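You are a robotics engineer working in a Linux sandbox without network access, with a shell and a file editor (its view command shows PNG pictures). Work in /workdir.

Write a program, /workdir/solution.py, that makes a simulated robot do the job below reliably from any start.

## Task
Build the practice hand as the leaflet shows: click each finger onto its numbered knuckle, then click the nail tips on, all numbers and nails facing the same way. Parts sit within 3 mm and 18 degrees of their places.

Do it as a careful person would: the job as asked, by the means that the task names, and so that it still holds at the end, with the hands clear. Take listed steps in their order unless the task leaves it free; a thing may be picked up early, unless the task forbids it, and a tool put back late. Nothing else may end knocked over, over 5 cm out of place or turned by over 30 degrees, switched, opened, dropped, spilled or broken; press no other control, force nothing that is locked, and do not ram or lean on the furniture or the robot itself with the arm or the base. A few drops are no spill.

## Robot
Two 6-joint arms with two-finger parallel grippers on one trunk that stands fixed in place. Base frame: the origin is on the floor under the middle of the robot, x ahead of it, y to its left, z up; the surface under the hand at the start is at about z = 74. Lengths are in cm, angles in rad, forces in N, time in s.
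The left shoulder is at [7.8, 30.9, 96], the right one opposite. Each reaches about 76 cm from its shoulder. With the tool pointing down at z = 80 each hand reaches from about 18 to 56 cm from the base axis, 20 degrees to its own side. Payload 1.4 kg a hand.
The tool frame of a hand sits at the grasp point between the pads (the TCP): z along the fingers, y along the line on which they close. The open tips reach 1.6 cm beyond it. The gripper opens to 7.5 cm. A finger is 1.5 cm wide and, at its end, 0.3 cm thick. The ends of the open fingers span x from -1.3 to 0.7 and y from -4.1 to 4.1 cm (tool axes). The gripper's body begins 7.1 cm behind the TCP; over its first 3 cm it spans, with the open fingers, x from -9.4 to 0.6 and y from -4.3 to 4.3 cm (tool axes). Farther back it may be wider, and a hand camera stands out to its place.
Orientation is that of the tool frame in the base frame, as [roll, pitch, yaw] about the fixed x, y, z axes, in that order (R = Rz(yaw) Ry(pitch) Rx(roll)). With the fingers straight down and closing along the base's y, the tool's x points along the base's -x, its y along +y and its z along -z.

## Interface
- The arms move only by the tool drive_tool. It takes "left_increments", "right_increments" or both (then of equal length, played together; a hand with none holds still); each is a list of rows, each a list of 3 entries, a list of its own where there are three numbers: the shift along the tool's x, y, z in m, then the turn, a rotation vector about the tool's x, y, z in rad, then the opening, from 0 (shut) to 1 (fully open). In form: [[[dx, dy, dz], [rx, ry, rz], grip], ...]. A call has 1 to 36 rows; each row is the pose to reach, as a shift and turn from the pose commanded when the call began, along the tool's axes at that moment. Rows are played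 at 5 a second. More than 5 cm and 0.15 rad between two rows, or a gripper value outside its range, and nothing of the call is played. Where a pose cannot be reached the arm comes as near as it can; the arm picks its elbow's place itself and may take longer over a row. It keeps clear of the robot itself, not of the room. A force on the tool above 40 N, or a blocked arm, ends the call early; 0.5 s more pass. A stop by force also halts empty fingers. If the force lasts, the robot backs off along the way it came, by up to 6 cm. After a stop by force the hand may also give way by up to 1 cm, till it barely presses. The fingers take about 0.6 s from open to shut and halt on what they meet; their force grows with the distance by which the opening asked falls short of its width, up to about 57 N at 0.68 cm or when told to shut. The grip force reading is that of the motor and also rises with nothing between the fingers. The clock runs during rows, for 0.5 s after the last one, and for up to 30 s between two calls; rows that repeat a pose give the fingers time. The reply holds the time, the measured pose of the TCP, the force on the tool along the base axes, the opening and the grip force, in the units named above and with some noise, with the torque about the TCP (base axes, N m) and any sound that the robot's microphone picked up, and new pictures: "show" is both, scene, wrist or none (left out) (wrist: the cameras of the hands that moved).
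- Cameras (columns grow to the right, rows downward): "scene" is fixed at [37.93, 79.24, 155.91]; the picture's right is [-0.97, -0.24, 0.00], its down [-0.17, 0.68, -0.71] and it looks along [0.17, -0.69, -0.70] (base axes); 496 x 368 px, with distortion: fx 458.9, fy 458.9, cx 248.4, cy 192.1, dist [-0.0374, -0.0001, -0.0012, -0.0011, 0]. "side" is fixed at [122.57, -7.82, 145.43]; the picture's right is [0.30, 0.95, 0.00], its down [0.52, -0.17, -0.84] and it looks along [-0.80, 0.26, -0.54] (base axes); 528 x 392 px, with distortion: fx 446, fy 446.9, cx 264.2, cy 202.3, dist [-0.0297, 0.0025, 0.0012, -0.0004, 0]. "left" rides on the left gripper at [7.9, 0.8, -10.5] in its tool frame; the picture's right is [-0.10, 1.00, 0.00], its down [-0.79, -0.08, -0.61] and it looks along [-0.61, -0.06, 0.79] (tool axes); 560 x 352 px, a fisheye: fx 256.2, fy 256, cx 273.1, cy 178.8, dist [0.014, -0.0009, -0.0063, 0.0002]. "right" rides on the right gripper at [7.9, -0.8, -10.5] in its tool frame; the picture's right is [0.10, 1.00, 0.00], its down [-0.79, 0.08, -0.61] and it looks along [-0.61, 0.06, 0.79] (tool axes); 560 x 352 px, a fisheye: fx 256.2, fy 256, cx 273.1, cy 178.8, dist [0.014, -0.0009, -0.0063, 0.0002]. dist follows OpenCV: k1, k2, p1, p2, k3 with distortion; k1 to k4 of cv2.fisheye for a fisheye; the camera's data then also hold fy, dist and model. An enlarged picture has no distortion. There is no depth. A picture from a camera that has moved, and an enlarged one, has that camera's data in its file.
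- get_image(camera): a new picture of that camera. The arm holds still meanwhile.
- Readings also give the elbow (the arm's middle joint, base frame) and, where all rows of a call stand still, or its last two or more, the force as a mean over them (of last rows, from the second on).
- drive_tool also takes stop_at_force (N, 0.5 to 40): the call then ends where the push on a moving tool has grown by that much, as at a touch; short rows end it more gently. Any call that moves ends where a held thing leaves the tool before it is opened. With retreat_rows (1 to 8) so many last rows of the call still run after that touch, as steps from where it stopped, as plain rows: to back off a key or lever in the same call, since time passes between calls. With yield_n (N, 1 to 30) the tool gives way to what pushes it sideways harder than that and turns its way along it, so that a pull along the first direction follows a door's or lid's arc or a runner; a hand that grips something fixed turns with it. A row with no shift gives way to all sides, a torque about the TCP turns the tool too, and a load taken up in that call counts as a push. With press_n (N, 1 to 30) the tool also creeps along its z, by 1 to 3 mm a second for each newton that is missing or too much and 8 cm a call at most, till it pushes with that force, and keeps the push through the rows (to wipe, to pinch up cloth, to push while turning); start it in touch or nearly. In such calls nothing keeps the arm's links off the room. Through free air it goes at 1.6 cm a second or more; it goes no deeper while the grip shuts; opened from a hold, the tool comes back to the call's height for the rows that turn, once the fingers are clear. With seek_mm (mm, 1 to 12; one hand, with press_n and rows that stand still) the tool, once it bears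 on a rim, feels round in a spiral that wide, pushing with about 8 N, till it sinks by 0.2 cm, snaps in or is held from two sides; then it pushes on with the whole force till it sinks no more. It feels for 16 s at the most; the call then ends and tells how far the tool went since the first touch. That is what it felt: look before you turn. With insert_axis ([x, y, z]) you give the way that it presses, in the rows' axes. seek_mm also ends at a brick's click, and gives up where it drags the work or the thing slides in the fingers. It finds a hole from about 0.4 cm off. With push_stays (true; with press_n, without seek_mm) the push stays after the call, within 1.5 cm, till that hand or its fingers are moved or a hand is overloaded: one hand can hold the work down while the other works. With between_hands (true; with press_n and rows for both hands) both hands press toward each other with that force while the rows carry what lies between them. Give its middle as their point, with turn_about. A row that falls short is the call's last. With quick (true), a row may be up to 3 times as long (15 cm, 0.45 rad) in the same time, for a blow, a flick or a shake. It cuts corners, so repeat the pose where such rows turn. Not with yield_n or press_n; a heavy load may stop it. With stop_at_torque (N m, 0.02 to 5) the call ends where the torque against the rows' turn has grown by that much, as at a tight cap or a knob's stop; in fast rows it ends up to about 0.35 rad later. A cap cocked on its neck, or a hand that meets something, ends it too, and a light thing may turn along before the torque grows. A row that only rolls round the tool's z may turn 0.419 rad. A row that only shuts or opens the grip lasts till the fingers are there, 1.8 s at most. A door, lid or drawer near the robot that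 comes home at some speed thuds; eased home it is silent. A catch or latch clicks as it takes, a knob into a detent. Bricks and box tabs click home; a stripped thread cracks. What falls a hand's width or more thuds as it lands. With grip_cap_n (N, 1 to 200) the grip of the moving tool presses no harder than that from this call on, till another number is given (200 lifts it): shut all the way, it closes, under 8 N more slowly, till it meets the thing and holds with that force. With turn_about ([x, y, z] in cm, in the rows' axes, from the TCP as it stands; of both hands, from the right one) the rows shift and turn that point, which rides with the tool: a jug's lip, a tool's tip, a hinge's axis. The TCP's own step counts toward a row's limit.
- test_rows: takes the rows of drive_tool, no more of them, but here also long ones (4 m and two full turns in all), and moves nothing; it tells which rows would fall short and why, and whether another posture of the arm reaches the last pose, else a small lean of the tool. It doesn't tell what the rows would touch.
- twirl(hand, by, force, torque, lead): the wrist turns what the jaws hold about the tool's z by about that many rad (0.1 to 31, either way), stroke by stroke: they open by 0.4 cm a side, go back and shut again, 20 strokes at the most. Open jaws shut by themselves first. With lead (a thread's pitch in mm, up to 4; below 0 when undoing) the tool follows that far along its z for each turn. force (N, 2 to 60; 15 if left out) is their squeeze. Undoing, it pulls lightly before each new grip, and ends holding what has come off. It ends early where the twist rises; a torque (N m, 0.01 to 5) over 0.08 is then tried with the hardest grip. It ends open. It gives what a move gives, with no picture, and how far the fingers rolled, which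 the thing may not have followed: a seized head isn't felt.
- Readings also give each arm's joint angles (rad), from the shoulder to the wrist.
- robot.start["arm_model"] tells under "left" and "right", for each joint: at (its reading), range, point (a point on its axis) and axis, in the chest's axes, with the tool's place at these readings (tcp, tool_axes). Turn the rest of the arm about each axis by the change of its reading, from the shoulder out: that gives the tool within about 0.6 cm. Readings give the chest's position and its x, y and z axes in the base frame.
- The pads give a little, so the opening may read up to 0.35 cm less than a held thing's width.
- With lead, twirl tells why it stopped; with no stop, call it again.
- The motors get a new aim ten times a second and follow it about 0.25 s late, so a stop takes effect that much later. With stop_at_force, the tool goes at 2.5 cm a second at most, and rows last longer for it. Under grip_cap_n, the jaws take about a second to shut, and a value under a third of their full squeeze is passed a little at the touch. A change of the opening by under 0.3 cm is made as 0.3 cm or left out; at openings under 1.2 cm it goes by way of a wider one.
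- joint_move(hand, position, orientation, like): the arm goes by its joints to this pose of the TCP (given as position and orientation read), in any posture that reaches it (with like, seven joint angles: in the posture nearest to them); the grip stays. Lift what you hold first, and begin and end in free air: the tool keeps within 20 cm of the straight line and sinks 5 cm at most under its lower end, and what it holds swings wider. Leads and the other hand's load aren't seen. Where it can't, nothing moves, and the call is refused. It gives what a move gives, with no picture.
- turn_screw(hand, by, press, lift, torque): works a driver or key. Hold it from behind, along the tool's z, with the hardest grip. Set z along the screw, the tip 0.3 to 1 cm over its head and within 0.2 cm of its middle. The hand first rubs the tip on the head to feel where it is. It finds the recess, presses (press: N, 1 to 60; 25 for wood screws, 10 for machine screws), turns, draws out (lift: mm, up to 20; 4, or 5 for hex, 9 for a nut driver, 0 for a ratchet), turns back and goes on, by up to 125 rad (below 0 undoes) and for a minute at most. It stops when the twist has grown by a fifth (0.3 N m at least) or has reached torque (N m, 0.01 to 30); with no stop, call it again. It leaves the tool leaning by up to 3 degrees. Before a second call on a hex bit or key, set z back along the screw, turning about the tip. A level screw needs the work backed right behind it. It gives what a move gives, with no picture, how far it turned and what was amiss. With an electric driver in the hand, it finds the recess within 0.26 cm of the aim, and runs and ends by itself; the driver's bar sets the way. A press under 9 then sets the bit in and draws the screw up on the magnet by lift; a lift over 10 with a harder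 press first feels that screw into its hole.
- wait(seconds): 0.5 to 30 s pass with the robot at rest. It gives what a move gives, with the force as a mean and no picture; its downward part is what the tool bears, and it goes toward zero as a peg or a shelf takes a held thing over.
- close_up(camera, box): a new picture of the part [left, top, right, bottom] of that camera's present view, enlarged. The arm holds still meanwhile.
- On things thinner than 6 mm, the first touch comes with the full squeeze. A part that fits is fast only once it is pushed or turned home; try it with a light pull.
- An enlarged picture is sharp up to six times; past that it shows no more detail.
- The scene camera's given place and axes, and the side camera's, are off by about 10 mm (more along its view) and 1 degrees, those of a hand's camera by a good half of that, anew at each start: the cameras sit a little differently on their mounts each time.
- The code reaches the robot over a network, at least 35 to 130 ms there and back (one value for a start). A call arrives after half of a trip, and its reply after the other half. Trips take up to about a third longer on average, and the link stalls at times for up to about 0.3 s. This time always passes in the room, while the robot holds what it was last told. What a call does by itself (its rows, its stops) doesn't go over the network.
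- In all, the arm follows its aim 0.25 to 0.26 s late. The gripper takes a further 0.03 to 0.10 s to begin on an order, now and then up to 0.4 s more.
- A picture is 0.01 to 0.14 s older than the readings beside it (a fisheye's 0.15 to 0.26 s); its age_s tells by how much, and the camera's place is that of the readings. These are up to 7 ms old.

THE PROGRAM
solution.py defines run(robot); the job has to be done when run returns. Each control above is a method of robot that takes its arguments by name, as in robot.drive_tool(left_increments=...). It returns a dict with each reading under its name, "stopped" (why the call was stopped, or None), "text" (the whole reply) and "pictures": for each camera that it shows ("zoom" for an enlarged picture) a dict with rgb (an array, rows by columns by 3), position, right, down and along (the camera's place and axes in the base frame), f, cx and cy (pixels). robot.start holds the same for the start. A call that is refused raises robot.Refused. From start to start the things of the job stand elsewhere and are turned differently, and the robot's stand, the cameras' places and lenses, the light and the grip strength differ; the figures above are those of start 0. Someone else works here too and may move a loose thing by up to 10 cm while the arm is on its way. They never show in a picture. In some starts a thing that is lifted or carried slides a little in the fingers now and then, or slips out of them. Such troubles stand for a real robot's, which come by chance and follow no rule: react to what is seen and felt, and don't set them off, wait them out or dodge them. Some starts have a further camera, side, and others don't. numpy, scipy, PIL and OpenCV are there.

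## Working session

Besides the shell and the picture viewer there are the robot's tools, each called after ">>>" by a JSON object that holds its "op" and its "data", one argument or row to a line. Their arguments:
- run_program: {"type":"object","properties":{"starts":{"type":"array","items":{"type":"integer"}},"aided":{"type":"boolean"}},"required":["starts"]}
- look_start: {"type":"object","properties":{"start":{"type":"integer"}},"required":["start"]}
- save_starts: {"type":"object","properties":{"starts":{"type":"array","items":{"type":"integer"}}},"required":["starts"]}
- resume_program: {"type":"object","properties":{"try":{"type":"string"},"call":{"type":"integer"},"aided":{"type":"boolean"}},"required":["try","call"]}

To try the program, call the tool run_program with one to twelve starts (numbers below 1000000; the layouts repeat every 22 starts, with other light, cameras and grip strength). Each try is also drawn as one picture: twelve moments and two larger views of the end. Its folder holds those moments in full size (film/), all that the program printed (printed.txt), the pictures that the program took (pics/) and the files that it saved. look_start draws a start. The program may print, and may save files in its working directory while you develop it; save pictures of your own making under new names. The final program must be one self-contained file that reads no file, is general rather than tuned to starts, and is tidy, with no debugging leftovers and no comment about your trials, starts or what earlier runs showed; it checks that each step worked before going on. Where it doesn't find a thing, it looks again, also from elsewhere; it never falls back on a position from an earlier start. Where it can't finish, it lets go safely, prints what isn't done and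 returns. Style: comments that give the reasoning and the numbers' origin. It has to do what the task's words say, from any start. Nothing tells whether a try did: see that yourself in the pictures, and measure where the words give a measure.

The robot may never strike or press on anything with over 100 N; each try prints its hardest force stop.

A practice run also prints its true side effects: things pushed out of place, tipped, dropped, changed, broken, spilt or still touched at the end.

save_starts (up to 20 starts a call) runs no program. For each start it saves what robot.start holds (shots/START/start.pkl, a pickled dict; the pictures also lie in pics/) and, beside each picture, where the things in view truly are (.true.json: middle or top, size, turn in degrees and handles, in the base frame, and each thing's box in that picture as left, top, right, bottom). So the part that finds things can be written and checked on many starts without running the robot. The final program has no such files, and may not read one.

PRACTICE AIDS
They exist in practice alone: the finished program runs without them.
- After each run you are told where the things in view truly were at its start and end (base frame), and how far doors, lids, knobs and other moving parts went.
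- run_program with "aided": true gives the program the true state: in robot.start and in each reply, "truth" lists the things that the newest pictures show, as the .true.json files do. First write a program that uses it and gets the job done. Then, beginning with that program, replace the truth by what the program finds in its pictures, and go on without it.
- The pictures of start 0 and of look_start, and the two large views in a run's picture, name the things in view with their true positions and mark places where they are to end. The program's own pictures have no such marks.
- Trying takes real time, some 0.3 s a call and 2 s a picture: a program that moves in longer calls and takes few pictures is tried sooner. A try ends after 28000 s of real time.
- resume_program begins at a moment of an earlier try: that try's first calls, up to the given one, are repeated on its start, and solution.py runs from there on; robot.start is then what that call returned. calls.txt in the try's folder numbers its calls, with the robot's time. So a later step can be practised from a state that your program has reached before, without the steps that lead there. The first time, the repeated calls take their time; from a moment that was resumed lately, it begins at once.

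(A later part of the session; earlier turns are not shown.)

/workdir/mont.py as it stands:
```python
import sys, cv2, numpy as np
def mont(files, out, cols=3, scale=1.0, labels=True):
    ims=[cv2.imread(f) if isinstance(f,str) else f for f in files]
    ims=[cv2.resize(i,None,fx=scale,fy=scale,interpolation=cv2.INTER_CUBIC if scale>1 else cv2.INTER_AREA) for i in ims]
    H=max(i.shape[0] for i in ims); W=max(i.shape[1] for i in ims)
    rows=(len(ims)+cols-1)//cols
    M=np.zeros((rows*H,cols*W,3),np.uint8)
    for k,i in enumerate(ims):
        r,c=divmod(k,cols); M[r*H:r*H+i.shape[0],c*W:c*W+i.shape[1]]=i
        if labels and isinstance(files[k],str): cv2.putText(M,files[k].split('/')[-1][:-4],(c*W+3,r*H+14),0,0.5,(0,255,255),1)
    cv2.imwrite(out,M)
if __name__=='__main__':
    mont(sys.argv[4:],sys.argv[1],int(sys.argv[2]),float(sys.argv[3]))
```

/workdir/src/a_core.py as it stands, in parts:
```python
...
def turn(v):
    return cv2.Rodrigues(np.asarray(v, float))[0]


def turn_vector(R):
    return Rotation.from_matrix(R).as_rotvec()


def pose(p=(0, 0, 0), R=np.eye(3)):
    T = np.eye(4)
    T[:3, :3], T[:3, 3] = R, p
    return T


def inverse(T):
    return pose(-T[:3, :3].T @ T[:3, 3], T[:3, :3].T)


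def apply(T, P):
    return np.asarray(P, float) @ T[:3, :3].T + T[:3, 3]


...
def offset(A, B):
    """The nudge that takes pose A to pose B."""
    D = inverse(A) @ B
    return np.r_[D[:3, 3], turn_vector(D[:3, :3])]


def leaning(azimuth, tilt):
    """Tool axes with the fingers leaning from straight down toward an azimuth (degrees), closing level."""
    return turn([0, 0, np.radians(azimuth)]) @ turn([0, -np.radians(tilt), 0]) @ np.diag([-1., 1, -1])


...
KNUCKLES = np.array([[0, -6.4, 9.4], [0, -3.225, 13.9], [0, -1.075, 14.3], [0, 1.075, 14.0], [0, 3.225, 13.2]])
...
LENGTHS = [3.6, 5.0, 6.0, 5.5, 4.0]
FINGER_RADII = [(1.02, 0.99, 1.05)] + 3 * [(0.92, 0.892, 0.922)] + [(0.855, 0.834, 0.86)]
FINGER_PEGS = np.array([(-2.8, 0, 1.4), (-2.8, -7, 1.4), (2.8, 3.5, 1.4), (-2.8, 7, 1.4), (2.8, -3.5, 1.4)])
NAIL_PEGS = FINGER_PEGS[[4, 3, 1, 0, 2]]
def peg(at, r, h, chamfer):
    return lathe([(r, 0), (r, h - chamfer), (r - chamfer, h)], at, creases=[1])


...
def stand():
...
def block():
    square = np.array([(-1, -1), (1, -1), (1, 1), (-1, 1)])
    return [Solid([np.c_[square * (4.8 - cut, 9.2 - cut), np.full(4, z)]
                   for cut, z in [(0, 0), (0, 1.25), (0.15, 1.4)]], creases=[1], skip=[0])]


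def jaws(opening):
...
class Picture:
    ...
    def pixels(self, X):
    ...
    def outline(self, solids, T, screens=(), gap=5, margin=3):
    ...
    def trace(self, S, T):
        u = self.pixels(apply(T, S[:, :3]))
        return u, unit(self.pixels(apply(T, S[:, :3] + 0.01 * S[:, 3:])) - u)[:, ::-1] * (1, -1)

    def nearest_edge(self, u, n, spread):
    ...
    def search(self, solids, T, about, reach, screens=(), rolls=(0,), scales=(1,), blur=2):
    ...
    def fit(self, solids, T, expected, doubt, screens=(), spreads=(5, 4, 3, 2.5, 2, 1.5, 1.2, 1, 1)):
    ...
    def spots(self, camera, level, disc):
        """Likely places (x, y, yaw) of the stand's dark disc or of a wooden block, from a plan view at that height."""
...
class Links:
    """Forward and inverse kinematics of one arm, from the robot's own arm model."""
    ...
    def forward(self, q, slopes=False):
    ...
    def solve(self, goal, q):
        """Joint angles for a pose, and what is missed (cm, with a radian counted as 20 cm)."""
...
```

```bash
cd /workdir; cat > src/b_arm.py <<'E'


# ---------------------------------------------------------------- the arms

STIFFNESS = np.array([80, 80, 80, 10, 10, 10.])
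FRICTION = np.array([6, 16, 11, 12, 6, 7]) / 1000
BACKLASH = 0.0029
FLEX = 0.05
STAND, FINGER_BLOCK, NAIL_BLOCK = range(3)


class Trouble(Exception):
    pass


class Belief:
    """Kalman estimate of the board's height, of x, y and yaw of the three things on it and of the arms' joint errors."""

    def __init__(self):
        self.x = np.r_[74.8, np.zeros(21)]
        self.P = np.diag(np.r_[0.7, np.ones(9), np.tile([.02, .015, .02, .03, .04, .04], 2)] ** 2)

    def place(self, body, x=None):
        x = self.x if x is None else x
        a, b, yaw = x[1 + 3 * body:4 + 3 * body]
        return pose((a, b, x[0]), turn([0, 0, yaw]))

    def guess(self, body, spot):
        slots = np.arange(3) + 1 + 3 * body
        self.x[slots], self.P[slots], self.P[:, slots] = spot, 0, 0
        self.unsettle(body, 2, 0.1)

    def unsettle(self, body, shift, yaw):
        slots = np.arange(3) + 1 + 3 * body
        self.P[slots, slots] += np.square([shift, shift, yaw])

    def expect(self, view):
        T = view(self.x)
        H = np.array([offset(T, view(self.x + d)) for d in 1e-5 * np.eye(len(self.x))]).T / 1e-5
        return T, H, H @ self.P @ H.T

    def learn(self, view, seen, doubt):
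        T, H, S = self.expect(view)
        gain = self.P @ H.T @ np.linalg.inv(S)
        self.P = self.P - gain @ (S - doubt) @ gain.T
        for _ in range(3):
            self.x = self.x + gain @ offset(view(self.x), seen)


class Arm:
    def __init__(self, robot, side, belief):
        self.robot, self.side, self.belief = robot, side, belief
        self.links = Links(robot.start['arm_model'][side], robot.start['chest position'])
        self.slots = np.arange(6) + (10 if side == 'left' else 16)
        self.q = self.aim = self.links.home
        self.grip, self.slack, self.sounds, self.adrift = 1., 0., '', True
        self.kicks = np.outer([-1, 1], [0.014, 0.018, 0.018])
        self.note(robot.start)
        self.whole = Picture(robot.start['pictures'][side])
        self.told = inverse(self.read) @ self.whole.place
        self.mount = self.calibrate()

    def calibrate(self):
        told, shape, tips = inverse(self.told), jaws(7.5), np.array([0, 0, 1.])
        found = self.whole.search(shape, told, tips, 24, scales=np.arange(0.88, 1.13, 0.03), blur=1)
        found = pose(apply(found, tips) - told[:3, :3] @ tips, told[:3, :3])
        return inverse(self.whole.fit(shape, found, found, np.diag([1, 1, 1, 1e-4, 1e-4, 1e-4]),
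                                      spreads=(3, 2, 2, 1.5, 1.5, 1, 1, 1))[0])

    def note(self, reply):
        self.reply, self.opening = reply, reply[self.side + '_gripper_width']
        self.sounds += ' '.join(re.findall('heard:.*', reply['text']))
        self.sense(pose(reply[self.side + '_position'],
                        Rotation.from_euler('xyz', reply[self.side + '_orientation']).as_matrix()))

    def sense(self, read):
        q = self.links.solve(read, self.q)[0]
        self.slack = np.clip(self.slack - (q[0] - self.q[0]), -BACKLASH, BACKLASH)
        self.belief.P[self.slots, self.slots] += min(0.005, 0.012 * abs(q - self.q).max()) ** 2
        self.read, self.q = read, q

    def error(self, x=None):
        """What the joints' true angles have beyond their readings."""
        return (self.belief.x if x is None else x)[self.slots] + np.r_[self.slack, FLEX * (self.q - self.aim)[1:]]

    def tool(self, x=None):
        return self.links.forward(self.q + self.error(x))

    def levers(self, q, point):
        """How a point of the tool shifts with each joint (cm/rad)."""
        T, J = self.links.forward(q, True)
        return J[:3] + np.cross(J[3:].T, T[:3, :3] @ point).T

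    def reaches(self, goal):
        q, miss = self.links.solve(goal, self.links.home)
        return miss < 0.05 and abs(q[:, None] - self.links.limits).min() > 0.04 and q[2] > 0.34

    def picture(self, centre=None, half=0):
        """The wrist camera's view; with a centre (camera axes) an enlarged part of it."""
        if half:
            u = np.clip(self.whole.pixels(centre), half, self.whole.size - half)
            box = [float(v) for v in (*(u - half), *(u + half))]
            picture = Picture(self.robot.close_up(camera=self.side, box=box)['pictures']['zoom'])
        else:
            picture = Picture(self.robot.get_image(camera=self.side)['pictures'][self.side])
        self.sense(picture.place @ inverse(self.told))
        self.belief.P[self.slots, self.slots] += 0.0015 ** 2
        return picture

    def anchor(self):
        if self.adrift:
            self.aim, self.adrift = self.q, False
            self.note(self.robot.joint_move(
                hand=self.side, position=self.read[:3, 3].tolist(), like=self.reply[self.side + '_joint angles'],
                orientation=Rotation.from_matrix(self.read[:3, :3]).as_euler('xyz').tolist()))

    def steer(self, aims):
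        """Plays joint aims as rows."""
        steps = [self.aim]
        for aim in aims:
            d = offset(self.links.forward(steps[-1]), self.links.forward(aim))
            count = int(max(np.linalg.norm(d[:3]) / 4, np.linalg.norm(d[3:]) / 0.12)) + 1
            steps += list(np.linspace(steps[-1], aim, count + 1)[1:])
        for k in range(1, len(steps), 36):
            part, origin = steps[k:k + 36], self.links.forward(self.aim)
            rows = [[(d[:3] / 100).tolist(), d[3:].tolist(), self.grip]
                    for d in (offset(origin, self.links.forward(aim)) for aim in part)]
            self.note(self.robot.drive_tool(**{self.side + '_increments': rows}))
            self.aim = part[-1]
            if self.reply['stopped']:
                self.aim, self.adrift = self.q, True
                return False
        return True

    def ease(self, q):
        """The aim that leaves the joints at q in the middle of their friction bands."""
        return q + np.r_[self.kicks.mean(0), 0, 0, 0]

    def move(self, *goals, stride=2.5):
        error = self.error()
        T, q, lead, aims = self.tool(), self.q, 0, []
        for goal in goals:
            d = offset(T, goal)
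            count = int(max(np.linalg.norm(d[:3]) / stride, np.linalg.norm(d[3:]) / 0.08)) + 1
            for k in range(1, count + 1):
                step = turn(T[:3, :3] @ d[3:] * k / count) @ T[:3, :3]
                change = self.links.solve(pose(apply(T, d[:3] * k / count), step), q + error)[0] - error - q
                lead = lead + (np.sign(change) * FRICTION - lead) * np.minimum(1, abs(change) / 0.004)
                q = q + change
                aims.append(self.ease(q) + lead)
            T = goal
        return self.steer(aims + [aims[-1], self.ease(q), self.ease(q)])

    def trim(self, point, target, above=0., within=(0.05, 0.15, 0.05), tries=14):
        for k in range(tries + 1):
            J = self.levers(self.q + self.error(), point)[:, :3]
            change = np.linalg.solve(J, target - apply(self.tool(), point))
            change[1] += above / J[2, 1]
            off = abs(change) * np.hypot(*J[:2]) / within
            off[1] = abs(change[1] * J[2, 1]) / within[1]
            if off.max() < 1 or k == tries:
                return off.max() < 1
            busy, before, way = np.nonzero(off > 0.7)[0], self.q, np.sign(change)
            side = (way[busy] > 0).astype(int)
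            goal = before.copy()
            goal[busy] += change[busy]
            kick = self.ease(goal)
            kick[busy] = goal[busy] + self.kicks[side, busy] + np.clip(change, -0.008, 0.008)[busy]
            if not self.steer([kick, self.ease(goal), self.ease(goal)]):
                return False
            short = np.clip((goal - self.q)[busy], -0.004, 0.004)
            limits = np.sort(way[busy, None] * [0.004, 0.034]).T
            self.kicks[side, busy] = np.clip(self.kicks[side, busy] + short, *limits)

    def lower(self, point, by):
        """Lowers a point of the tool (or lifts it) by the shoulder alone."""
        goal = self.q - np.eye(6)[1] * by / self.levers(self.q, point)[2, 1]
        push = self.ease(goal) + np.sign(goal - self.q) * FRICTION
        return self.steer([*np.linspace(self.ease(self.q), push, 5)[1:], push])

    def press(self, point, level, forces):
        """Winds up the soft joints so that a point of the tool, held at that level, pushes with these forces (N) in turn."""
        error, T = self.error(), self.tool()
        q = self.links.solve(pose([0, 0, level - apply(T, point)[2]]) @ T, self.q + error)[0]
        give = self.levers(q, point) / 100 / STIFFNESS
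        return self.steer([self.ease(q - error) + force @ give for force in forces])

    def open_to(self, width):
        self.grip = min(1., width / 7.5)
        return self.steer([self.aim] * 6)
E
cat > src/c_job.py <<'E'


# ---------------------------------------------------------------- the job

FINGER_NAMES = ['thumb', 'index finger', 'middle finger', 'ring finger', 'little finger']
COLOURS = ['red', 'blue', 'yellow', 'green', 'purple']
ORDER = [0, 1, 4, 2, 3]

FINGER_GRASPS = [[('left', 5, 45, .7, 2.9)],
                 [('left', -20, 42, .6, 3.7)],
                 [('left', -58, 42, .9, 4.7), ('left', -48, 42, .9, 5.0)],
                 [('left', -62, 45, .9, 5.1), ('left', -54, 45, .9, 5.1)],
                 [('left', -45, 42, .7, 3.2)]]
NAIL_GRASPS = [[('left', 3, 48, .9, 1.9), ('right', 14, 48, .9, 1.9)],
               [('left', -68, 35, .3, 2.1), ('left', -60, 35, .3, 2.1), ('right', 58, 52, .9, 1.9)],
               [('left', -60, 48, .9, 1.9)],
               [('left', -66, 48, .9, 1.9), ('left', -60, 48, .9, 1.9)],
               [('left', -55, 45, .9, 1.9)]]
OVERVIEWS = [((36, 15, 103), 0, 15), ((34, -2, 103), -25, 20), ((36, 38, 103), 0, 15), ((42, 15, 106), 0, 25)]
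UP = np.array([0, 0, 1.])


class Part:
    def __init__(self, i, is_nail):
        self.done = False
        if is_nail:
            self.name, self.shape, self.grasps = COLOURS[i] + ' nail tip', nail, NAIL_GRASPS[i]
            self.body, self.at, self.seat = NAIL_BLOCK, NAIL_PEGS[i], KNUCKLES[i] + LENGTHS[i] * UP
            self.height, self.width, self.peg = 3.7, 1.64, 0.8
        else:
            self.name, self.shape, self.grasps = FINGER_NAMES[i], partial(finger, i), FINGER_GRASPS[i]
            self.body, self.at, self.seat = FINGER_BLOCK, FINGER_PEGS[i], KNUCKLES[i]
            self.height, self.width, self.peg = LENGTHS[i] + 0.8, 2 * FINGER_RADII[i][2], 1.2


def grasp(azimuth, tilt, ahead, height):
    return pose(turn([0, 0, np.radians(azimuth)]) @ [-ahead, 0, height], leaning(azimuth, tilt))


class Job:
    def __init__(self, robot):
        self.belief = Belief()
        self.arms = {side: Arm(robot, side, self.belief) for side in ('left', 'right')}
        self.arm = self.arms['left']
        self.parts = [Part(i, is_nail) for is_nail in (False, True) for i in ORDER]
        self.bodies = [stand(),
                       block() + [peg(at, 0.4, 1.0, 0.12) for at in FINGER_PEGS],
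                       block() + [peg(at, 0.34, 0.6, 0.1) for at in NAIL_PEGS]]
        self.found = set()
        self.held = self.hold = self.first_hold = None

    # ---- seeing

    def solids(self, body):
        return self.bodies[body] + [s for part in self.parts if part.body == body for s in part.shape(part.at)]

    def view(self, body):
        return lambda x: inverse(self.arm.tool(x) @ self.arm.mount) @ self.belief.place(body, x)

    def screens(self, body):
        """What may hide a body: the jaws, what they hold and the other bodies."""
        tool = inverse(self.arm.mount)
        screens = [(jaws(self.arm.opening), tool, 0.15)]
        screens += [(self.solids(other), self.view(other)(self.belief.x), 0.15) for other in self.found - {body}]
        return screens + ([(self.held.shape(), tool @ self.hold, 0.1)] if self.held else [])

    def match(self, picture, body, about, reach, solids=None):
        expected, _, doubt = self.belief.expect(self.view(body))
        solids, screens = solids or self.solids(body), self.screens(body)
        best = picture.fit(solids, expected, expected, doubt, screens)
        if reach:
            wide = reach > 20
            T = picture.search(solids, expected, about, reach, screens, rolls=np.radians([-6, -3, 0, 3, 6] if wide else [0]),
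                               scales=(0.94, 1, 1.06) if wide else (0.97, 1, 1.03))
            best = max(best, picture.fit(solids, T, expected, doubt, screens), key=lambda fit: fit[2])
        return best

    def look(self, body, about, reach=12, half=0):
        """Corrects the belief from a wrist picture. Gives the picture, or None if the body isn't where expected."""
        picture = self.arm.picture(apply(self.view(body)(self.belief.x), about), half)
        T, doubt, score = self.match(picture, body, about, reach)
        if score < 0.55:
            return None
        self.belief.learn(self.view(body), T, doubt)
        return picture

    def locate(self, body):
        """Finds a body anywhere on the board, from above."""
        self.use(self.arms['left'])
        self.found.discard(body)
        self.arm.grip = 1.
        for at, azimuth, tilt in OVERVIEWS:
            self.rise()
            self.arm.move(pose(at, leaning(azimuth, tilt)))
            picture, fits = self.arm.picture(), []
            for x, y, yaw in picture.spots(self.arm.tool() @ self.arm.mount, self.belief.x[0] + 1.4, body == STAND):
                for extra in (-0.3, -0.15, 0, 0.15, 0.3) if body == STAND else (0, np.pi):
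                    self.belief.guess(body, (x, y, yaw + extra))
                    T, doubt, score = self.match(picture, body, (0, 0, 0), 12)
                    fits.append((score, (x, y, yaw + extra), T, doubt))
            if fits:
                score, spot, T, doubt = max(fits, key=lambda fit: fit[0])
                if score > 0.62:
                    self.belief.guess(body, spot)
                    self.belief.learn(self.view(body), T, doubt)
                    self.found.add(body)
                    return
        raise Trouble('the %s was not found' % ['hand stand', 'finger block', 'nail block'][body])

    def check_hold(self, picture):
        """Finds how the part sits in the jaws."""
        camera, solids = inverse(self.arm.mount), self.held.shape()
        screens = [self.screens(STAND)[0], (self.solids(STAND), self.view(STAND)(self.belief.x), 0.05)]
        expected = camera @ self.first_hold
        T, _, score = picture.fit(solids, camera @ self.hold, expected, np.diag([.06, .06, .1, .012, .012, .01]) ** 2, screens)
        start = picture.search(solids, expected, UP, 40, screens, rolls=np.radians([-4, 0, 4]), scales=(0.94, 1, 1.06))
        slid, _, slid_score = picture.fit(solids, start, expected, np.diag([.3, .3, .5, .1, .1, .01]) ** 2, screens)
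        self.dbg = (score, slid_score, offset(expected, T), offset(expected, slid))
        if slid_score > score + 0.1:
            T, score, self.first_hold = slid, slid_score, self.arm.mount @ slid
        self.hold = self.arm.mount @ T
        return score > 0.45

    # ---- moving about

    def rise(self):
        T = self.arm.tool()
        if T[2, 3] < 101:
            self.arm.move(pose((103 - T[2, 3]) * UP) @ T)
        self.arm.anchor()

    def park(self):
        self.rise()
        self.arm.move(pose((26, 48 if self.arm.side == 'left' else -48, 103), leaning(0, 10)))

    def use(self, arm):
        if arm is not self.arm:
            self.park()
            self.arm = arm

    def travel(self, goal):
        """Goes up to the higher end, along a lane 6 cm in front of the hand, and in and down to the goal."""
        self.arm.anchor()
        frame = self.belief.place(STAND)
        start, end = (inverse(frame) @ T for T in (self.arm.tool(), goal))
        level = max(start[2, 3], end[2, 3])
        path = [pose((min(T[0, 3], x), T[1, 3], level), T[:3, :3])
                for T, x in ((start, np.inf), (start, -6), (end, -6), (end, np.inf))]
        return self.arm.move(*[frame @ T for T in path], goal)

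    # ---- one part

    def choose(self, part):
        for side, *numbers in part.grasps:
            G = grasp(*numbers)
            ends = [self.belief.place(part.body) @ pose(part.at), self.belief.place(STAND) @ pose(part.seat)]
            if all(self.arms[side].reaches(pose(up * UP) @ T @ G) for T in ends for up in (0, 5)):
                break
        self.use(self.arms[side])
        return G

    def pick(self, part):
        body = part.body
        if body not in self.found:
            self.locate(body)
        G = self.choose(part)
        arm, middle = self.arm, part.at + 2 * UP
        hover = max(other.height for other in self.parts if other.body == body) + 3 - G[2, 3]

        def goal(up):
            return self.belief.place(body) @ pose(part.at + up * UP) @ G

        arm.grip = 4.2 / 7.5
        self.travel(goal(hover))
        if not self.look(body, middle, reach=40):
            self.found.discard(body)
            return False
        arm.move(goal(hover), goal(0), stride=1.2)
        for _ in range(2):
            if not self.look(body, middle):
                self.found.discard(body)
                return False
            if np.linalg.norm(offset(arm.tool(), goal(0))[3:]) > 0.025:
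                arm.move(goal(0))
            arm.trim(np.zeros(3), goal(0)[:3, 3], within=(0.07, 0.1, 0.07))
        arm.open_to(0)
        self.belief.unsettle(body, 0.1, 0.01)
        if abs(arm.opening + 0.15 - part.width) > 0.3 or not self.look(body, middle):
            arm.open_to(4.2)
            arm.move(goal(hover), stride=1.2)
            return False
        self.held, part.body = part, None
        self.hold = self.first_hold = inverse(arm.tool()) @ self.belief.place(body) @ pose(part.at)
        arm.move(pose(2 * UP) @ arm.tool(), stride=0.4)
        self.belief.unsettle(body, 0.1, 0.01)
        return True

    def base(self):
        """Where the held part's foot is, from its seat."""
        return (inverse(self.belief.place(STAND)) @ self.arm.tool() @ self.hold)[:3, 3] - self.held.seat

    def inspect(self):
        if self.arm.opening < 0.8:
            raise Trouble('the %s slipped out of the jaws' % self.held.name)
        picture = self.look(STAND, self.held.seat + 2 * UP, reach=16, half=85)
        return picture and self.check_hold(picture)

    def fit_on(self, part):
        arm, gap = self.arm, 0.5

        def seat(*shift):
            return self.belief.place(STAND) @ pose(part.seat + shift)

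        def goal(*shift):
            return seat(*shift) @ inverse(self.hold)

        self.travel(goal(-3, 0, part.peg + 1))
        if not self.look(STAND, part.seat, reach=40):
            raise Trouble('the hand stand is not where it was')
        self.inspect()
        arm.move(goal(-1.5, 0, part.peg + 0.8), goal(0, 0, part.peg + 0.8), stride=0.7)
        for attempt in range(8):
            for _ in range(4):
                self.inspect()
                if np.linalg.norm(offset(arm.tool(), goal(0, 0, 0))[3:]) > 0.03:
                    arm.move(goal(0, 0, part.peg + 0.8))
                before = arm.tool()
                arm.trim(self.hold[:3, 3], seat(0, 0, part.peg)[:3, 3], gap)
                if np.linalg.norm(offset(before, arm.tool())[:3]) < 0.12:
                    break
            point = self.hold[:3, 3]
            arm.lower(point, self.base()[2] - part.peg + 0.4)
            if self.base()[2] > part.peg - 0.35:
                arm.press(point, seat(0, 0, part.peg - 0.2)[2, 3], [-f * UP for f in (2, 3, 4, 5, 5, 5, 2, 0)])
            if self.base()[2] < part.peg - 0.35 and np.hypot(*self.base()[:2]) < 0.4 and self.click_home(part):
                return
            arm.move(goal(*self.base()[:2], part.peg + 0.8), stride=0.4)
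        raise Trouble('the %s would not go on' % part.name)

    def click_home(self, part):
        arm, point = self.arm, self.hold[:3, 3]
        level = apply(self.belief.place(STAND), part.seat)[2]
        arm.sounds = ''
        for peak in (5, 14, 21, 27, 33):
            ramp = np.r_[np.linspace(0, peak, 3 + peak // 3)[1:], peak, np.linspace(peak, 0, 2 + peak // 6)[1:]]
            arm.press(point, level, [-f * UP for f in ramp])
            if 'snap' in arm.sounds:
                return True
            if self.base()[2] > 0.5 or np.hypot(*self.base()[:2]) > 0.4:
                break
        return False

    def let_go(self, part):
        arm = self.arm
        arm.steer([arm.ease(arm.q)] * 2)
        arm.open_to(part.width + 0.4)
        part.body, part.at, self.held = STAND, part.seat, None
        frame = self.belief.place(STAND)
        T = inverse(frame) @ arm.tool()
        clear = part.seat[2] + part.height + 2.5 - T[2, 3]
        arm.move(frame @ pose((-0.3, 0, clear)) @ T, frame @ pose((-4, 0, clear)) @ T, stride=0.8)
        part.done = True

    def build(self):
        self.arm = self.arms['right']
        self.locate(STAND)
        for part in self.parts:
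            if not any(self.pick(part) for _ in range(4)):
                raise Trouble('the %s could not be picked up' % part.name)
            self.fit_on(part)
            self.let_go(part)
        self.park()


def run(robot):
    job = Job(robot)
    try:
        job.build()
    except Trouble as trouble:
        print('Stopped:', trouble)
E
sed -i '1i import re\nfrom functools import partial\n' src/a_core.py
cat > src/x_dbg.py <<'E'


# ---- dev hooks
import pickle
np.set_printoptions(precision=2, suppress=True, linewidth=200)
_N = [0]; _F = open('log.txt', 'w'); _T = [0]
def log(*a): print('%6.1f' % _T[0], *a, file=_F, flush=True)
def wrap(cls, name):
    def deco(f):
        old = getattr(cls, name); setattr(cls, name, lambda self, *a, **k: f(old, self, *a, **k))
    return deco
def overlay(pic, items, name):
    im = pic.rgb[:, :, ::-1].copy()
    for solids, T, screens in items:
        S = pic.outline(solids, T, screens, gap=6)
        if not len(S): continue
        u, n = pic.trace(S, T); r, w = pic.nearest_edge(u, n, 1.2)
        for p, ww in zip(u, w): cv2.circle(im, tuple(np.round(p * 16).astype(int)), 12, (0, 255, 0) if ww > .3 else (0, 0, 255), -1, cv2.LINE_AA, 4)
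    f = 'v%03d_%s' % (_N[0], name); cv2.imwrite(f + '.jpg', im); return f
@wrap(Arm, 'note')
def _(old, s, r):
    old(s, r); _T[0] = r['time']; _N[0] += r is not s.robot.start
    if r.get('stopped'): log('#%d' % _N[0], 'STOPPED', r['stopped']); print('STOPPED', r['time'], r['stopped'])
    for h in re.findall('heard:.*', r['text']): log('#%d' % _N[0], h); 'snap' in h or print(r['time'], h)
@wrap(Arm, 'picture')
def _(old, s, *a, **k):
    _N[0] += 1; s.last = old(s, *a, **k); return s.last
@wrap(Arm, 'trim')
def _(old, s, point, target, *a, **k):
    n = _N[0]; m0 = apply(s.tool(), point) - target; r = old(s, point, target, *a, **k)
    log('   trim', r, _N[0] - n, m0, '->', apply(s.tool(), point) - target, (s.kicks.T * 1000).round().tolist()); return r
@wrap(Arm, 'move')
def _(old, s, *g, **k):
    r = old(s, *g, **k); d = offset(g[-1], s.tool()); log('#%d' % _N[0], '  move', s.side, len(g), 'to', g[-1][:3, 3], 'miss', s.tool()[:3, 3] - g[-1][:3, 3], np.degrees(d[3:]).round(1)); return r
for _n in ('lower', 'press'):
    @wrap(Arm, _n)
    def _(old, s, *a, _n=_n, **k):
        r = old(s, *a, **k); log('#%d' % _N[0], '  ', _n, np.abs(a[-1]).max().round(2), 'base', _J[0].base() if _J[0].held else '', s.reply[s.side + '_force']); return r
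_J = [None]
@wrap(Job, '__init__')
def _(old, s, r): _J[0] = s; old(s, r)
@wrap(Job, 'match')
def _(old, s, *a, **k): s.m = old(s, *a, **k); return s.m
@wrap(Job, 'look')
def _(old, s, body, about, **k):
    p = lambda: apply(inverse(s.belief.place(body)), s.arm.tool()[:3, 3]); p0 = p(); r = old(s, body, about, **k)
    f = overlay(s.arm.last, [(s.solids(body), s.m[0], s.screens(body))], 'look') if not (s.held and k.get('half')) or not r else ''
    log('#%d' % _N[0], ' look', body, k, 'q %.2f' % s.m[2], 'corr', p() - p0, 'FAIL' if not r else ''); return r
@wrap(Job, 'check_hold')
def _(old, s, pic):
    r = old(s, pic); a, b, c, d = s.dbg; V = s.view(STAND)(s.belief.x); sc = s.screens(STAND)
    overlay(pic, [(s.solids(STAND), V, sc), (s.held.shape(), inverse(s.arm.mount) @ s.hold, [sc[0], (s.solids(STAND), V, .05)])], 'hold')
    rel = inverse(s.belief.place(STAND)) @ s.arm.tool() @ s.hold
    log('     hold %.2f %.2f' % (a, b), c[:3], np.degrees(c[3:5]).round(1), 'loose', d[:3], np.degrees(d[3:5]).round(1), 'BASE', s.base(), np.degrees(turn_vector(rel[:3, :3])).round(1)); return r
@wrap(Job, 'locate')
def _(old, s, body):
    old(s, body); log('LOCATED', body, s.belief.x[1 + 3 * body:4 + 3 * body], s.belief.x[0])
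@wrap(Job, 'pick')
def _(old, s, part):
    log('PICK', part.name); r = old(s, part); log('picked', r, s.arm.side, s.arm.opening, s.hold[:3, 3] if r else '')
    if not r: print('pick failed', part.name, _T[0])
    return r
@wrap(Job, 'fit_on')
def _(old, s, part):
    n = _N[0]; old(s, part); log('ON', part.name, _N[0] - n)
E
cat > mk.sh <<'E'
cat src/a_core.py src/b_arm.py src/c_job.py src/x_dbg.py > solution.py; python3 -c "import ast;ast.parse(open('solution.py').read())"
E
sh mk.sh
```

```text
(no output)
```

>>> {"op": "run_program", "data": {
  "starts": [3]
}}

```text
start 3: the program ran to its end; ended at 283 s after 243 calls; force stops 0; side effects: ph thumb is still touched; picture: runs/016_start3/film.png
truly, at the start (base frame, cm): practice hand stand middle [52.0, 14.2, 82.5], turned -89.0 degrees; practice thumb middle [45.4, 33.8, 78.4], turned -89.0 degrees; red nail tip middle [51.6, -8.6, 78.0], turned -89.0 degrees; practice index finger middle [45.5, 26.8, 79.1], turned -89.0 degrees; blue nail tip middle [45.9, 1.8, 78.0], turned -89.0 degrees; practice middle finger middle [50.9, 37.4, 79.6], turned -89.0 degrees; yellow nail tip middle [46.1, -12.2, 78.0], turned -89.0 degrees; practice ring finger middle [45.2, 40.8, 79.3], turned -89.0 degrees; green nail tip middle [46.0, -5.2, 78.0], turned -89.0 degrees; practice little finger middle [51.0, 30.4, 78.6], turned -89.0 degrees; purple nail tip middle [51.5, -1.6, 78.0], turned -89.0 degrees; nail peg block middle [48.8, -5.1, 75.8], turned -89.0 degrees; scrap tray middle [48.5, -27.5, 75.2], turned -90.0 degrees; finger peg block middle [48.2, 33.9, 76.0], turned -89.0 degrees
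truly, at the end (base frame, cm): practice hand stand middle [52.0, 14.2, 82.5], turned -89.0 degrees; practice thumb middle [51.9, 8.5, 88.4], turned -90.0 degrees; red nail tip middle [51.6, -8.6, 78.0], turned -89.0 degrees; practice index finger middle [45.5, 26.8, 79.1], turned -89.0 degrees; blue nail tip middle [45.9, 1.8, 78.0], turned -89.0 degrees; practice middle finger middle [50.9, 37.4, 79.6], turned -89.0 degrees; yellow nail tip middle [46.1, -12.2, 78.0], turned -89.0 degrees; practice ring finger middle [45.2, 40.8, 79.3], turned -89.0 degrees; green nail tip middle [46.0, -5.2, 78.0], turned -89.0 degrees; practice little finger middle [51.0, 30.4, 78.6], turned -89.0 degrees; purple nail tip middle [51.5, -1.6, 78.0], turned -89.0 degrees; practice hand board middle [57.0, 15.0, 74.4], turned -89.0 degrees; nail peg block middle [48.8, -5.1, 75.8], turned -89.0 degrees; finger peg block middle [48.1, 33.9, 76.0], turned -89.0 degrees; scrap tray middle [48.5, -27.5, 75.2], turned -90.0 degrees; practice hand leaflet middle [85.0, 36.0, 87.3], turned -90.0 degrees
Stopped: the thumb would not go on
```

```bash
cd /workdir; head -75 runs/016_start3/log.txt | cut -c1-210
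```

```text
   1.5 #1   move right 1 to [ 29.79 -15.   103.  ] miss [ 0.01  0.02 -0.12] [-0.   0.1 -0. ]
   6.2 #3   move right 1 to [ 26. -48. 103.] miss [ 0.11 -0.03 -0.29] [-0.1  0.1 -0.3]
   7.6 #4   move left 1 to [ 26.31  46.77 103.  ] miss [ 0.01 -0.02 -0.22] [ 0.1  0.1 -0. ]
  12.3 #6   move left 1 to [ 36.  15. 103.] miss [ 0.22  0.09 -0.27] [0.1 0.1 0.1]
  12.3 LOCATED 0 [51.96 15.03  0.05] 74.68869586104566
  12.3 PICK thumb
  14.5 #8   move left 1 to [ 36.  15. 103.] miss [ 0.13 -0.01  0.11] [ 0.2  0.1 -0.2]
  14.5 LOCATED 1 [47.29 33.8   0.06] 74.66147268086044
  20.5 #10   move left 5 to [43.8  33.53 85.86] miss [-0.26 -0.12 -0.29] [0.4 0.5 0.4]
  20.5 #11  look 1 {'reach': 40} q 0.80 corr [-0.93  0.3  -0.09] 
  23.4 #12   move left 2 to [44.43 33.5  78.79] miss [-0.28  0.03 -0.12] [-0.1  0.4 -0.1]
  23.4 #13  look 1 {} q 0.79 corr [-0.01  0.05 -0.03] 
  31.6    trim True 7 [-0.3   0.08 -0.16] -> [-0.09  0.05 -0.08] [[-10.0, 13.0], [-21.0, 18.0], [-9.0, 12.0]]
  31.6 #21  look 1 {} q 0.78 corr [-0.11  0.04 -0.  ] 
  37.6    trim True 5 [-0.2   0.09 -0.09] -> [-0.05 -0.06 -0.03] [[-13.0, 10.0], [-21.0, 18.0], [-10.0, 9.0]]
  39.5 #28  look 1 {} q 0.80 corr [-0.1   0.05 -0.04] 
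  41.8 #29   move left 1 to [44.4  33.47 80.81] miss [-0.09  0.03 -0.  ] [-0.1  0.  -0.1]
  41.8 picked True left 1.86 [ 1.38 -0.01  2.61]
  46.6 #30   move left 5 to [48.53  8.19 89.01] miss [-0.02  0.21 -0.07] [-0.4  0.1 -0.3]
  46.6 #31  look 0 {'reach': 40} q 0.75 corr [ 0.16  0.14 -0.09] 
  46.6 #32  look 0 {'reach': 16, 'half': 85} q 0.79 corr [ 0.   -0.04 -0.04] 
  46.6      hold 0.77 0.78 [0.07 0.05 0.  ] [ 0.3 -0.4] loose [0.1  0.05 0.01] [ 0.4 -0.8] BASE [-2.8  0.4  2. ] [ 1.4  0.3 -0.4]
  49.2 #33   move left 2 to [51.09  8.38 88.89] miss [-0.3  -0.16 -0.15] [-0.1  0.2  0.2]
  49.2 #34  look 0 {'reach': 16, 'half': 85} q 0.69 corr [ 0.09  0.32 -0.05] 
  49.2      hold 0.79 0.80 [0.08 0.05 0.01] [ 0.3 -0.5] loose [0.11 0.05 0.01] [ 0.4 -1. ] BASE [-0.22  0.18  1.8 ] [0.3 0.1 0.2]
  59.8    trim True 9 [-0.23  0.18  0.6 ] -> [ 0.07 -0.08  0.57] [[-13.0, 9.0], [-26.0, 18.0], [-10.0, 9.0]]
  59.8 #44  look 0 {'reach': 16, 'half': 85} q 0.70 corr [-0.13 -0.06 -0.05] 
  59.8      hold 0.79 0.79 [0.08 0.05 0.  ] [ 0.4 -0.6] loose [0.1  0.05 0.01] [ 0.5 -1.2] BASE [-0.07 -0.14  1.72] [ 0.3 -0.1  0.1]
  62.4    trim True 2 [-0.07 -0.14  0.52] -> [0.08 0.01 0.41] [[-10.0, 9.0], [-26.0, 19.0], [-12.0, 9.0]]
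  62.4 #47  look 0 {'reach': 16, 'half': 85} q 0.67 corr [0.04 0.25 0.02] 
  62.4      hold 0.78 0.80 [0.08 0.05 0.01] [ 0.5 -0.7] loose [0.11 0.05 0.01] [ 0.6 -1.4] BASE [0.12 0.26 1.63] [ 0.3 -0.3  0.5]
  68.5    trim True 5 [0.11 0.27 0.43] -> [ 0.11 -0.07  0.57] [[-10.0, 9.0], [-26.0, 19.0], [-10.0, 5.0]]
  68.5 #53  look 0 {'reach': 16, 'half': 85} q 0.71 corr [-0.2  -0.11 -0.07] 
  68.5      hold 0.77 0.78 [0.08 0.05 0.  ] [ 0.5 -0.7] loose [0.11 0.06 0.01] [ 0.6 -1.7] BASE [-0.1  -0.17  1.7 ] [ 0.4 -0.1 -0. ]
  72.3    trim True 3 [-0.09 -0.17  0.5 ] -> [ 0.06 -0.03  0.4 ] [[-12.0, 9.0], [-26.0, 19.0], [-8.0, 4.0]]
  73.8 #57    lower 0.8 base [ 0.08 -0.04  1.04] [-3.1, 1.1, 0.8]
  76.0 #58    press 5.0 base [ 0.09 -0.11  1.05] [2.7, -1.6, 0.4]
  77.7 #59   move left 1 to [51.25  8.12 88.87] miss [-0.07  0.02 -0.26] [0.  0.2 0.1]
  77.7 #60  look 0 {'reach': 16, 'half': 85} q 0.71 corr [-0.03  0.09 -0.01] 
  77.7      hold 0.78 0.78 [ 0.08  0.05 -0.  ] [ 0.6 -0.2] loose [ 0.1   0.06 -0.  ] [ 0.6 -0.6] BASE [-0.   -0.    1.72] [0.1 0.6 0.1]
  79.2    trim True 1 [-0.   -0.    0.52] -> [ 0.09 -0.05  0.54] [[-12.0, 9.0], [-26.0, 21.0], [-11.0, 4.0]]
  80.7 #62    lower 0.94 base [ 0.06 -0.04  1.06] [-0.4, 0.6, 1.7]
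  82.9 #63    press 5.0 base [ 0.07 -0.08  1.04] [-1.7, 1.5, -0.7]
  84.6 #64   move left 1 to [51.2   8.15 88.87] miss [ 0.04  0.08 -0.04] [-0.1  0.1 -0.2]
  84.6 #65  look 0 {'reach': 16, 'half': 85} q 0.71 corr [-0.09  0.07 -0.08] 
  84.6      hold 0.81 0.83 [ 0.08  0.06 -0.  ] [ 0.7 -0.5] loose [0.11 0.06 0.  ] [ 0.8 -1. ] BASE [0.01 0.09 1.88] [ 0.1 -0.1  0.3]
  88.4    trim True 3 [0.01 0.09 0.68] -> [ 0.11 -0.04  0.54] [[-12.0, 10.0], [-23.0, 18.0], [-9.0, 4.0]]
  88.4 #69  look 0 {'reach': 16, 'half': 85} q 0.71 corr [-0.17 -0.12 -0.01] 
  88.4      hold 0.76 0.80 [0.09 0.06 0.  ] [ 0.7 -0.7] loose [0.12 0.06 0.01] [ 0.8 -2. ] BASE [-0.05 -0.16  1.74] [ 0.2 -0.2 -0. ]
  92.1    trim True 3 [-0.05 -0.16  0.54] -> [ 0.08 -0.06  0.45] [[-12.0, 10.0], [-23.0, 20.0], [-14.0, 4.0]]
  92.1 #73  look 0 {'reach': 16, 'half': 85} q 0.67 corr [0.06 0.32 0.02] 
  92.1      hold 0.73 0.77 [ 0.08  0.06 -0.  ] [ 0.7 -0.4] loose [0.11 0.06 0.  ] [ 0.8 -1.4] BASE [0.13 0.27 1.66] [0.2 0.1 0.6]
 102.8    trim True 9 [0.12 0.27 0.46] -> [ 0.08 -0.09  0.46] [[-13.0, 12.0], [-23.0, 21.0], [-18.0, 4.0]]
 102.8 #83  look 0 {'reach': 16, 'half': 85} q 0.72 corr [-0.1   0.02 -0.02] 
 102.8      hold 0.77 0.78 [ 0.08  0.06 -0.01] [ 0.8 -0.3] loose [ 0.1   0.06 -0.  ] [ 0.9 -0.8] BASE [-0.02 -0.07  1.63] [0.4 0.3 0.1]
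 110.0    trim True 6 [-0.02 -0.07  0.43] -> [ 0.09 -0.03  0.5 ] [[-11.0, 11.0], [-21.0, 21.0], [-19.0, 4.0]]
 111.5 #90    lower 0.9 base [0.12 0.02 1.12] [-3.8, 1.6, 0.9]
 113.7 #91    press 5.0 base [0.15 0.01 1.15] [3.9, -3.1, 0.0]
 115.4 #92   move left 1 to [51.31  8.23 88.86] miss [-0.19 -0.04 -0.3 ] [-0.2  0.5  0.3]
 115.4 #93  look 0 {'reach': 16, 'half': 85} q 0.72 corr [-0.17 -0.14 -0.02] 
 115.4      hold 0.76 0.80 [ 0.08  0.06 -0.01] [ 0.9 -0.5] loose [ 0.11  0.07 -0.01] [ 1. -1.] BASE [-0.24 -0.14  1.68] [ 0.4  0.3 -0.3]
 120.3    trim True 4 [-0.23 -0.15  0.48] -> [ 0.12 -0.04  0.56] [[-11.0, 10.0], [-20.0, 17.0], [-17.0, 4.0]]
 120.3 #98  look 0 {'reach': 16, 'half': 85} q 0.68 corr [ 0.01  0.24 -0.04] 
 120.3      hold 0.76 0.77 [ 0.09  0.06 -0.01] [ 0.9 -0.4] loose [ 0.12  0.07 -0.  ] [ 1.  -1.2] BASE [0.12 0.21 1.72] [0.3 0.2 0.2]
 134.5    trim True 12 [0.12 0.21 0.52] -> [ 0.09 -0.05  0.44] [[-11.0, 9.0], [-23.0, 16.0], [-17.0, 4.0]]
 134.5 #111  look 0 {'reach': 16, 'half': 85} q 0.71 corr [-0.14 -0.08 -0.04] 
 134.5      hold 0.77 0.80 [ 0.09  0.07 -0.01] [ 1.  -0.5] loose [ 0.12  0.07 -0.01] [ 1.1 -1. ] BASE [-0.06 -0.13  1.6 ] [ 0.2  0.2 -0.2]
 139.4    trim True 4 [-0.06 -0.13  0.4 ] -> [ 0.08 -0.03  0.44] [[-12.0, 9.0], [-23.0, 16.0], [-14.0, 5.0]]
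 139.4 #116  look 0 {'reach': 16, 'half': 85} q 0.68 corr [ 0.01  0.22 -0.05] 
 139.4      hold 0.76 0.79 [ 0.09  0.07 -0.01] [ 1.  -0.5] loose [ 0.12  0.07 -0.01] [ 1.1 -1.2] BASE [0.08 0.19 1.59] [0.3 0.1 0.2]
 144.3    trim True 4 [0.08 0.2  0.39] -> [ 0.08 -0.09  0.49] [[-12.0, 8.0], [-23.0, 16.0], [-19.0, 5.0]]
 145.8 #121    lower 0.89 base [ 0.03 -0.06  1.19] [-0.2, 0.8, 1.2]
 148.0 #122    press 5.0 base [ 0.05 -0.05  1.14] [0.6, 0.1, 0.8]
 149.7 #123   move left 1 to [51.23  8.14 88.86] miss [-0.16 -0.06  0.01] [0.1 0.2 0.1]
 149.7 #124  look 0 {'reach': 16, 'half': 85} q 0.71 corr [-0.11 -0.08 -0.02] 
```

```bash
cd /workdir; grep -h "OFF\|part q" runs/010_start3/printed.txt runs/009_start3/printed.txt | cut -c1-170 | head -40; grep "lower\|press" runs/016_start3/log.txt | cut -c1-100; cd runs/016_start3; python3 ../../mont.py ../../pics/a.png 3 1 v011_look.jpg v028_look.jpg v031_look.jpg v060_hold.jpg v047_hold.jpg v053_hold.jpg
```

```text
   part q 0.79 moved [ 0.09 -0.03 -0.  ] [-0.03 -0.44 -0.01] sd [0.02 0.01 0.  ] base in kit [ 0.03 -6.52 10.88] rot [-0.16 -0.52  0.1 ]
OFF (0, 0) from [0.02 0.04 1.5 ] to [ 0.28 -0.02  0.95] [-1.4, -0.1, 8.2] False
   part q 0.78 moved [ 0.01 -0.   -0.  ] [ 0.04 -0.06 -0.  ] sd [0.02 0.01 0.  ] base in kit [-0.28 -6.51 10.75] rot [ 0.31  0.55 -0.28]
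OFF (0.1, 0) from [0.1  0.   1.53] to [ 0.33 -0.09  0.94] [-1.5, 0.6, 6.0] False
OFF (-0.1, 0) from [-0.18 -0.05  1.49] to [ 0.14 -0.09  0.78] [-1.4, -0.7, 4.8] False
OFF (0, 0.1) from [-0.19  0.22  1.36] to [ 0.13  0.02 -0.03] [-1.2, 0.5, 2.4] False
OFF (0, -0.1) from [-0.02 -0.09  1.44] to [ 0.05 -0.13 -0.03] [0.5, -1.2, 2.7] False
   part q 0.80 moved [ 0.02  0.   -0.  ] [ 0.04 -0.16 -0.02] sd [0.02 0.01 0.  ] base in kit [-0.14 -6.27 11.29] rot [ 0.26 -0.32  0.14]
OFF (0.2, 0) from [ 0.16 -0.    1.38] to [0.35 0.03 0.95] [-3.3, -0.2, 8.1] False
OFF (-0.2, 0) from [-0.23 -0.03  1.45] to [0.2  0.05 0.06] [1.3, -0.5, 2.8] False
OFF (0, 0.2) from [0.08 0.11 1.54] to [0.22 0.11 0.07] [0.3, -0.4, 3.5] False
OFF (0, -0.2) from [ 0.02 -0.23  1.49] to [ 0.72 -0.56  1.12] [-0.3, -0.4, 4.8] False
   part q 0.78 moved [-0.  0.  0.] [ 0.08  0.   -0.01] sd [0.02 0.01 0.  ] base in kit [-0.59 -6.71 10.66] rot [ 0.14  0.9  -0.41]
OFF (0.3, 0) from [ 0.36 -0.04  1.53] to [ 1.02 -0.36  1.05] [-1.1, -0.8, 4.7] False
OFF (-0.3, 0) from [-0.25 -0.02  1.6 ] to [-0.01 -0.17  0.11] [0.3, -0.3, 1.1] False
OFF (0, 0.3) from [-0.    0.33  1.47] to [0.16 0.01 0.87] [-1.7, -0.5, 4.4] False
OFF (0, -0.3) from [-0.02 -0.29  1.53] to [ 0.19 -0.17  0.9 ] [-1.3, -1.1, 7.0] False
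   part q 0.78 moved [ 0.01 -0.01 -0.01] [-0.01  0.04  0.  ] sd [0.02 0.01 0.  ] base in kit [-0.3  -6.46 11.03] rot [ 0.52  0.39 -0.02]
OFF (0, 0) from [0.02 0.03 1.39] to [-0.   -0.05  0.15] [0.5, -1.3, 1.8] False
   part q 0.79 moved [-0.03  0.01  0.01] [ 0.02 -0.03  0.01] sd [0.02 0.01 0.  ] base in kit [-0.08 -6.4   9.55] rot [-0.07 -0.21  0.1 ]
   part q 0.82 moved [-0. -0. -0.] [0.03 0.18 0.01] sd [0.06 0.01 0.  ] base in kit [ 0.02 -6.4   9.43] rot [-0.06 -0.12  0.09]
   part q 0.86 moved [0.07 0.05 0.06] [-1.24 -2.15 -0.  ] sd [0.05 0.03 0.03] base in kit [-0.19 -3.33 15.36] rot [-1.07 -1.73 -0.37]
OFF (0, 0) from [-0.01  0.    1.6 ] to [ 0.9  -0.38  1.22] [2.6, -1.4, 5.0] False
   part q 0.88 moved [0.01 0.   0.01] [-0.28 -0.85 -0.  ] sd [0.05 0.03 0.03] base in kit [ 0.85 -3.6  15.15] rot [-1.27 -3.03 -0.12]
   part q 0.88 moved [0.01 0.   0.01] [-0.28 -0.49 -0.03] sd [0.05 0.03 0.03] base in kit [ 0.85 -3.64 15.15] rot [-1.56 -3.53 -0.15]
  73.8 #57    lower 0.8 base [ 0.08 -0.04  1.04] [-3.1, 1.1, 0.8]
  76.0 #58    press 5.0 base [ 0.09 -0.11  1.05] [2.7, -1.6, 0.4]
  80.7 #62    lower 0.94 base [ 0.06 -0.04  1.06] [-0.4, 0.6, 1.7]
  82.9 #63    press 5.0 base [ 0.07 -0.08  1.04] [-1.7, 1.5, -0.7]
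 111.5 #90    lower 0.9 base [0.12 0.02 1.12] [-3.8, 1.6, 0.9]
 113.7 #91    press 5.0 base [0.15 0.01 1.15] [3.9, -3.1, 0.0]
 145.8 #121    lower 0.89 base [ 0.03 -0.06  1.19] [-0.2, 0.8, 1.2]
 148.0 #122    press 5.0 base [ 0.05 -0.05  1.14] [0.6, 0.1, 0.8]
 168.5 #142    lower 0.89 base [ 0.01 -0.04  1.2 ] [-3.2, 2.6, 0.0]
 170.7 #143    press 5.0 base [ 0.01 -0.1   1.19] [-0.2, 0.0, 0.2]
 195.9 #167    lower 0.94 base [0.01 0.07 1.12] [-3.8, 1.7, 1.2]
 198.0 #168    press 5.0 base [-0.    0.1   1.08] [-5.0, 3.3, -0.7]
 251.2 #216    lower 0.91 base [ 0.01 -0.02  1.08] [0.3, -1.0, 1.3]
 253.3 #217    press 5.0 base [ 0.05 -0.07  0.87] [1.5, -1.4, 0.0]
 278.6 #241    lower 0.95 base [0.03 0.05 1.08] [-0.6, 1.0, 0.7]
 280.8 #242    press 5.0 base [0.08 0.03 1.06] [-1.6, 1.4, -0.9]
```

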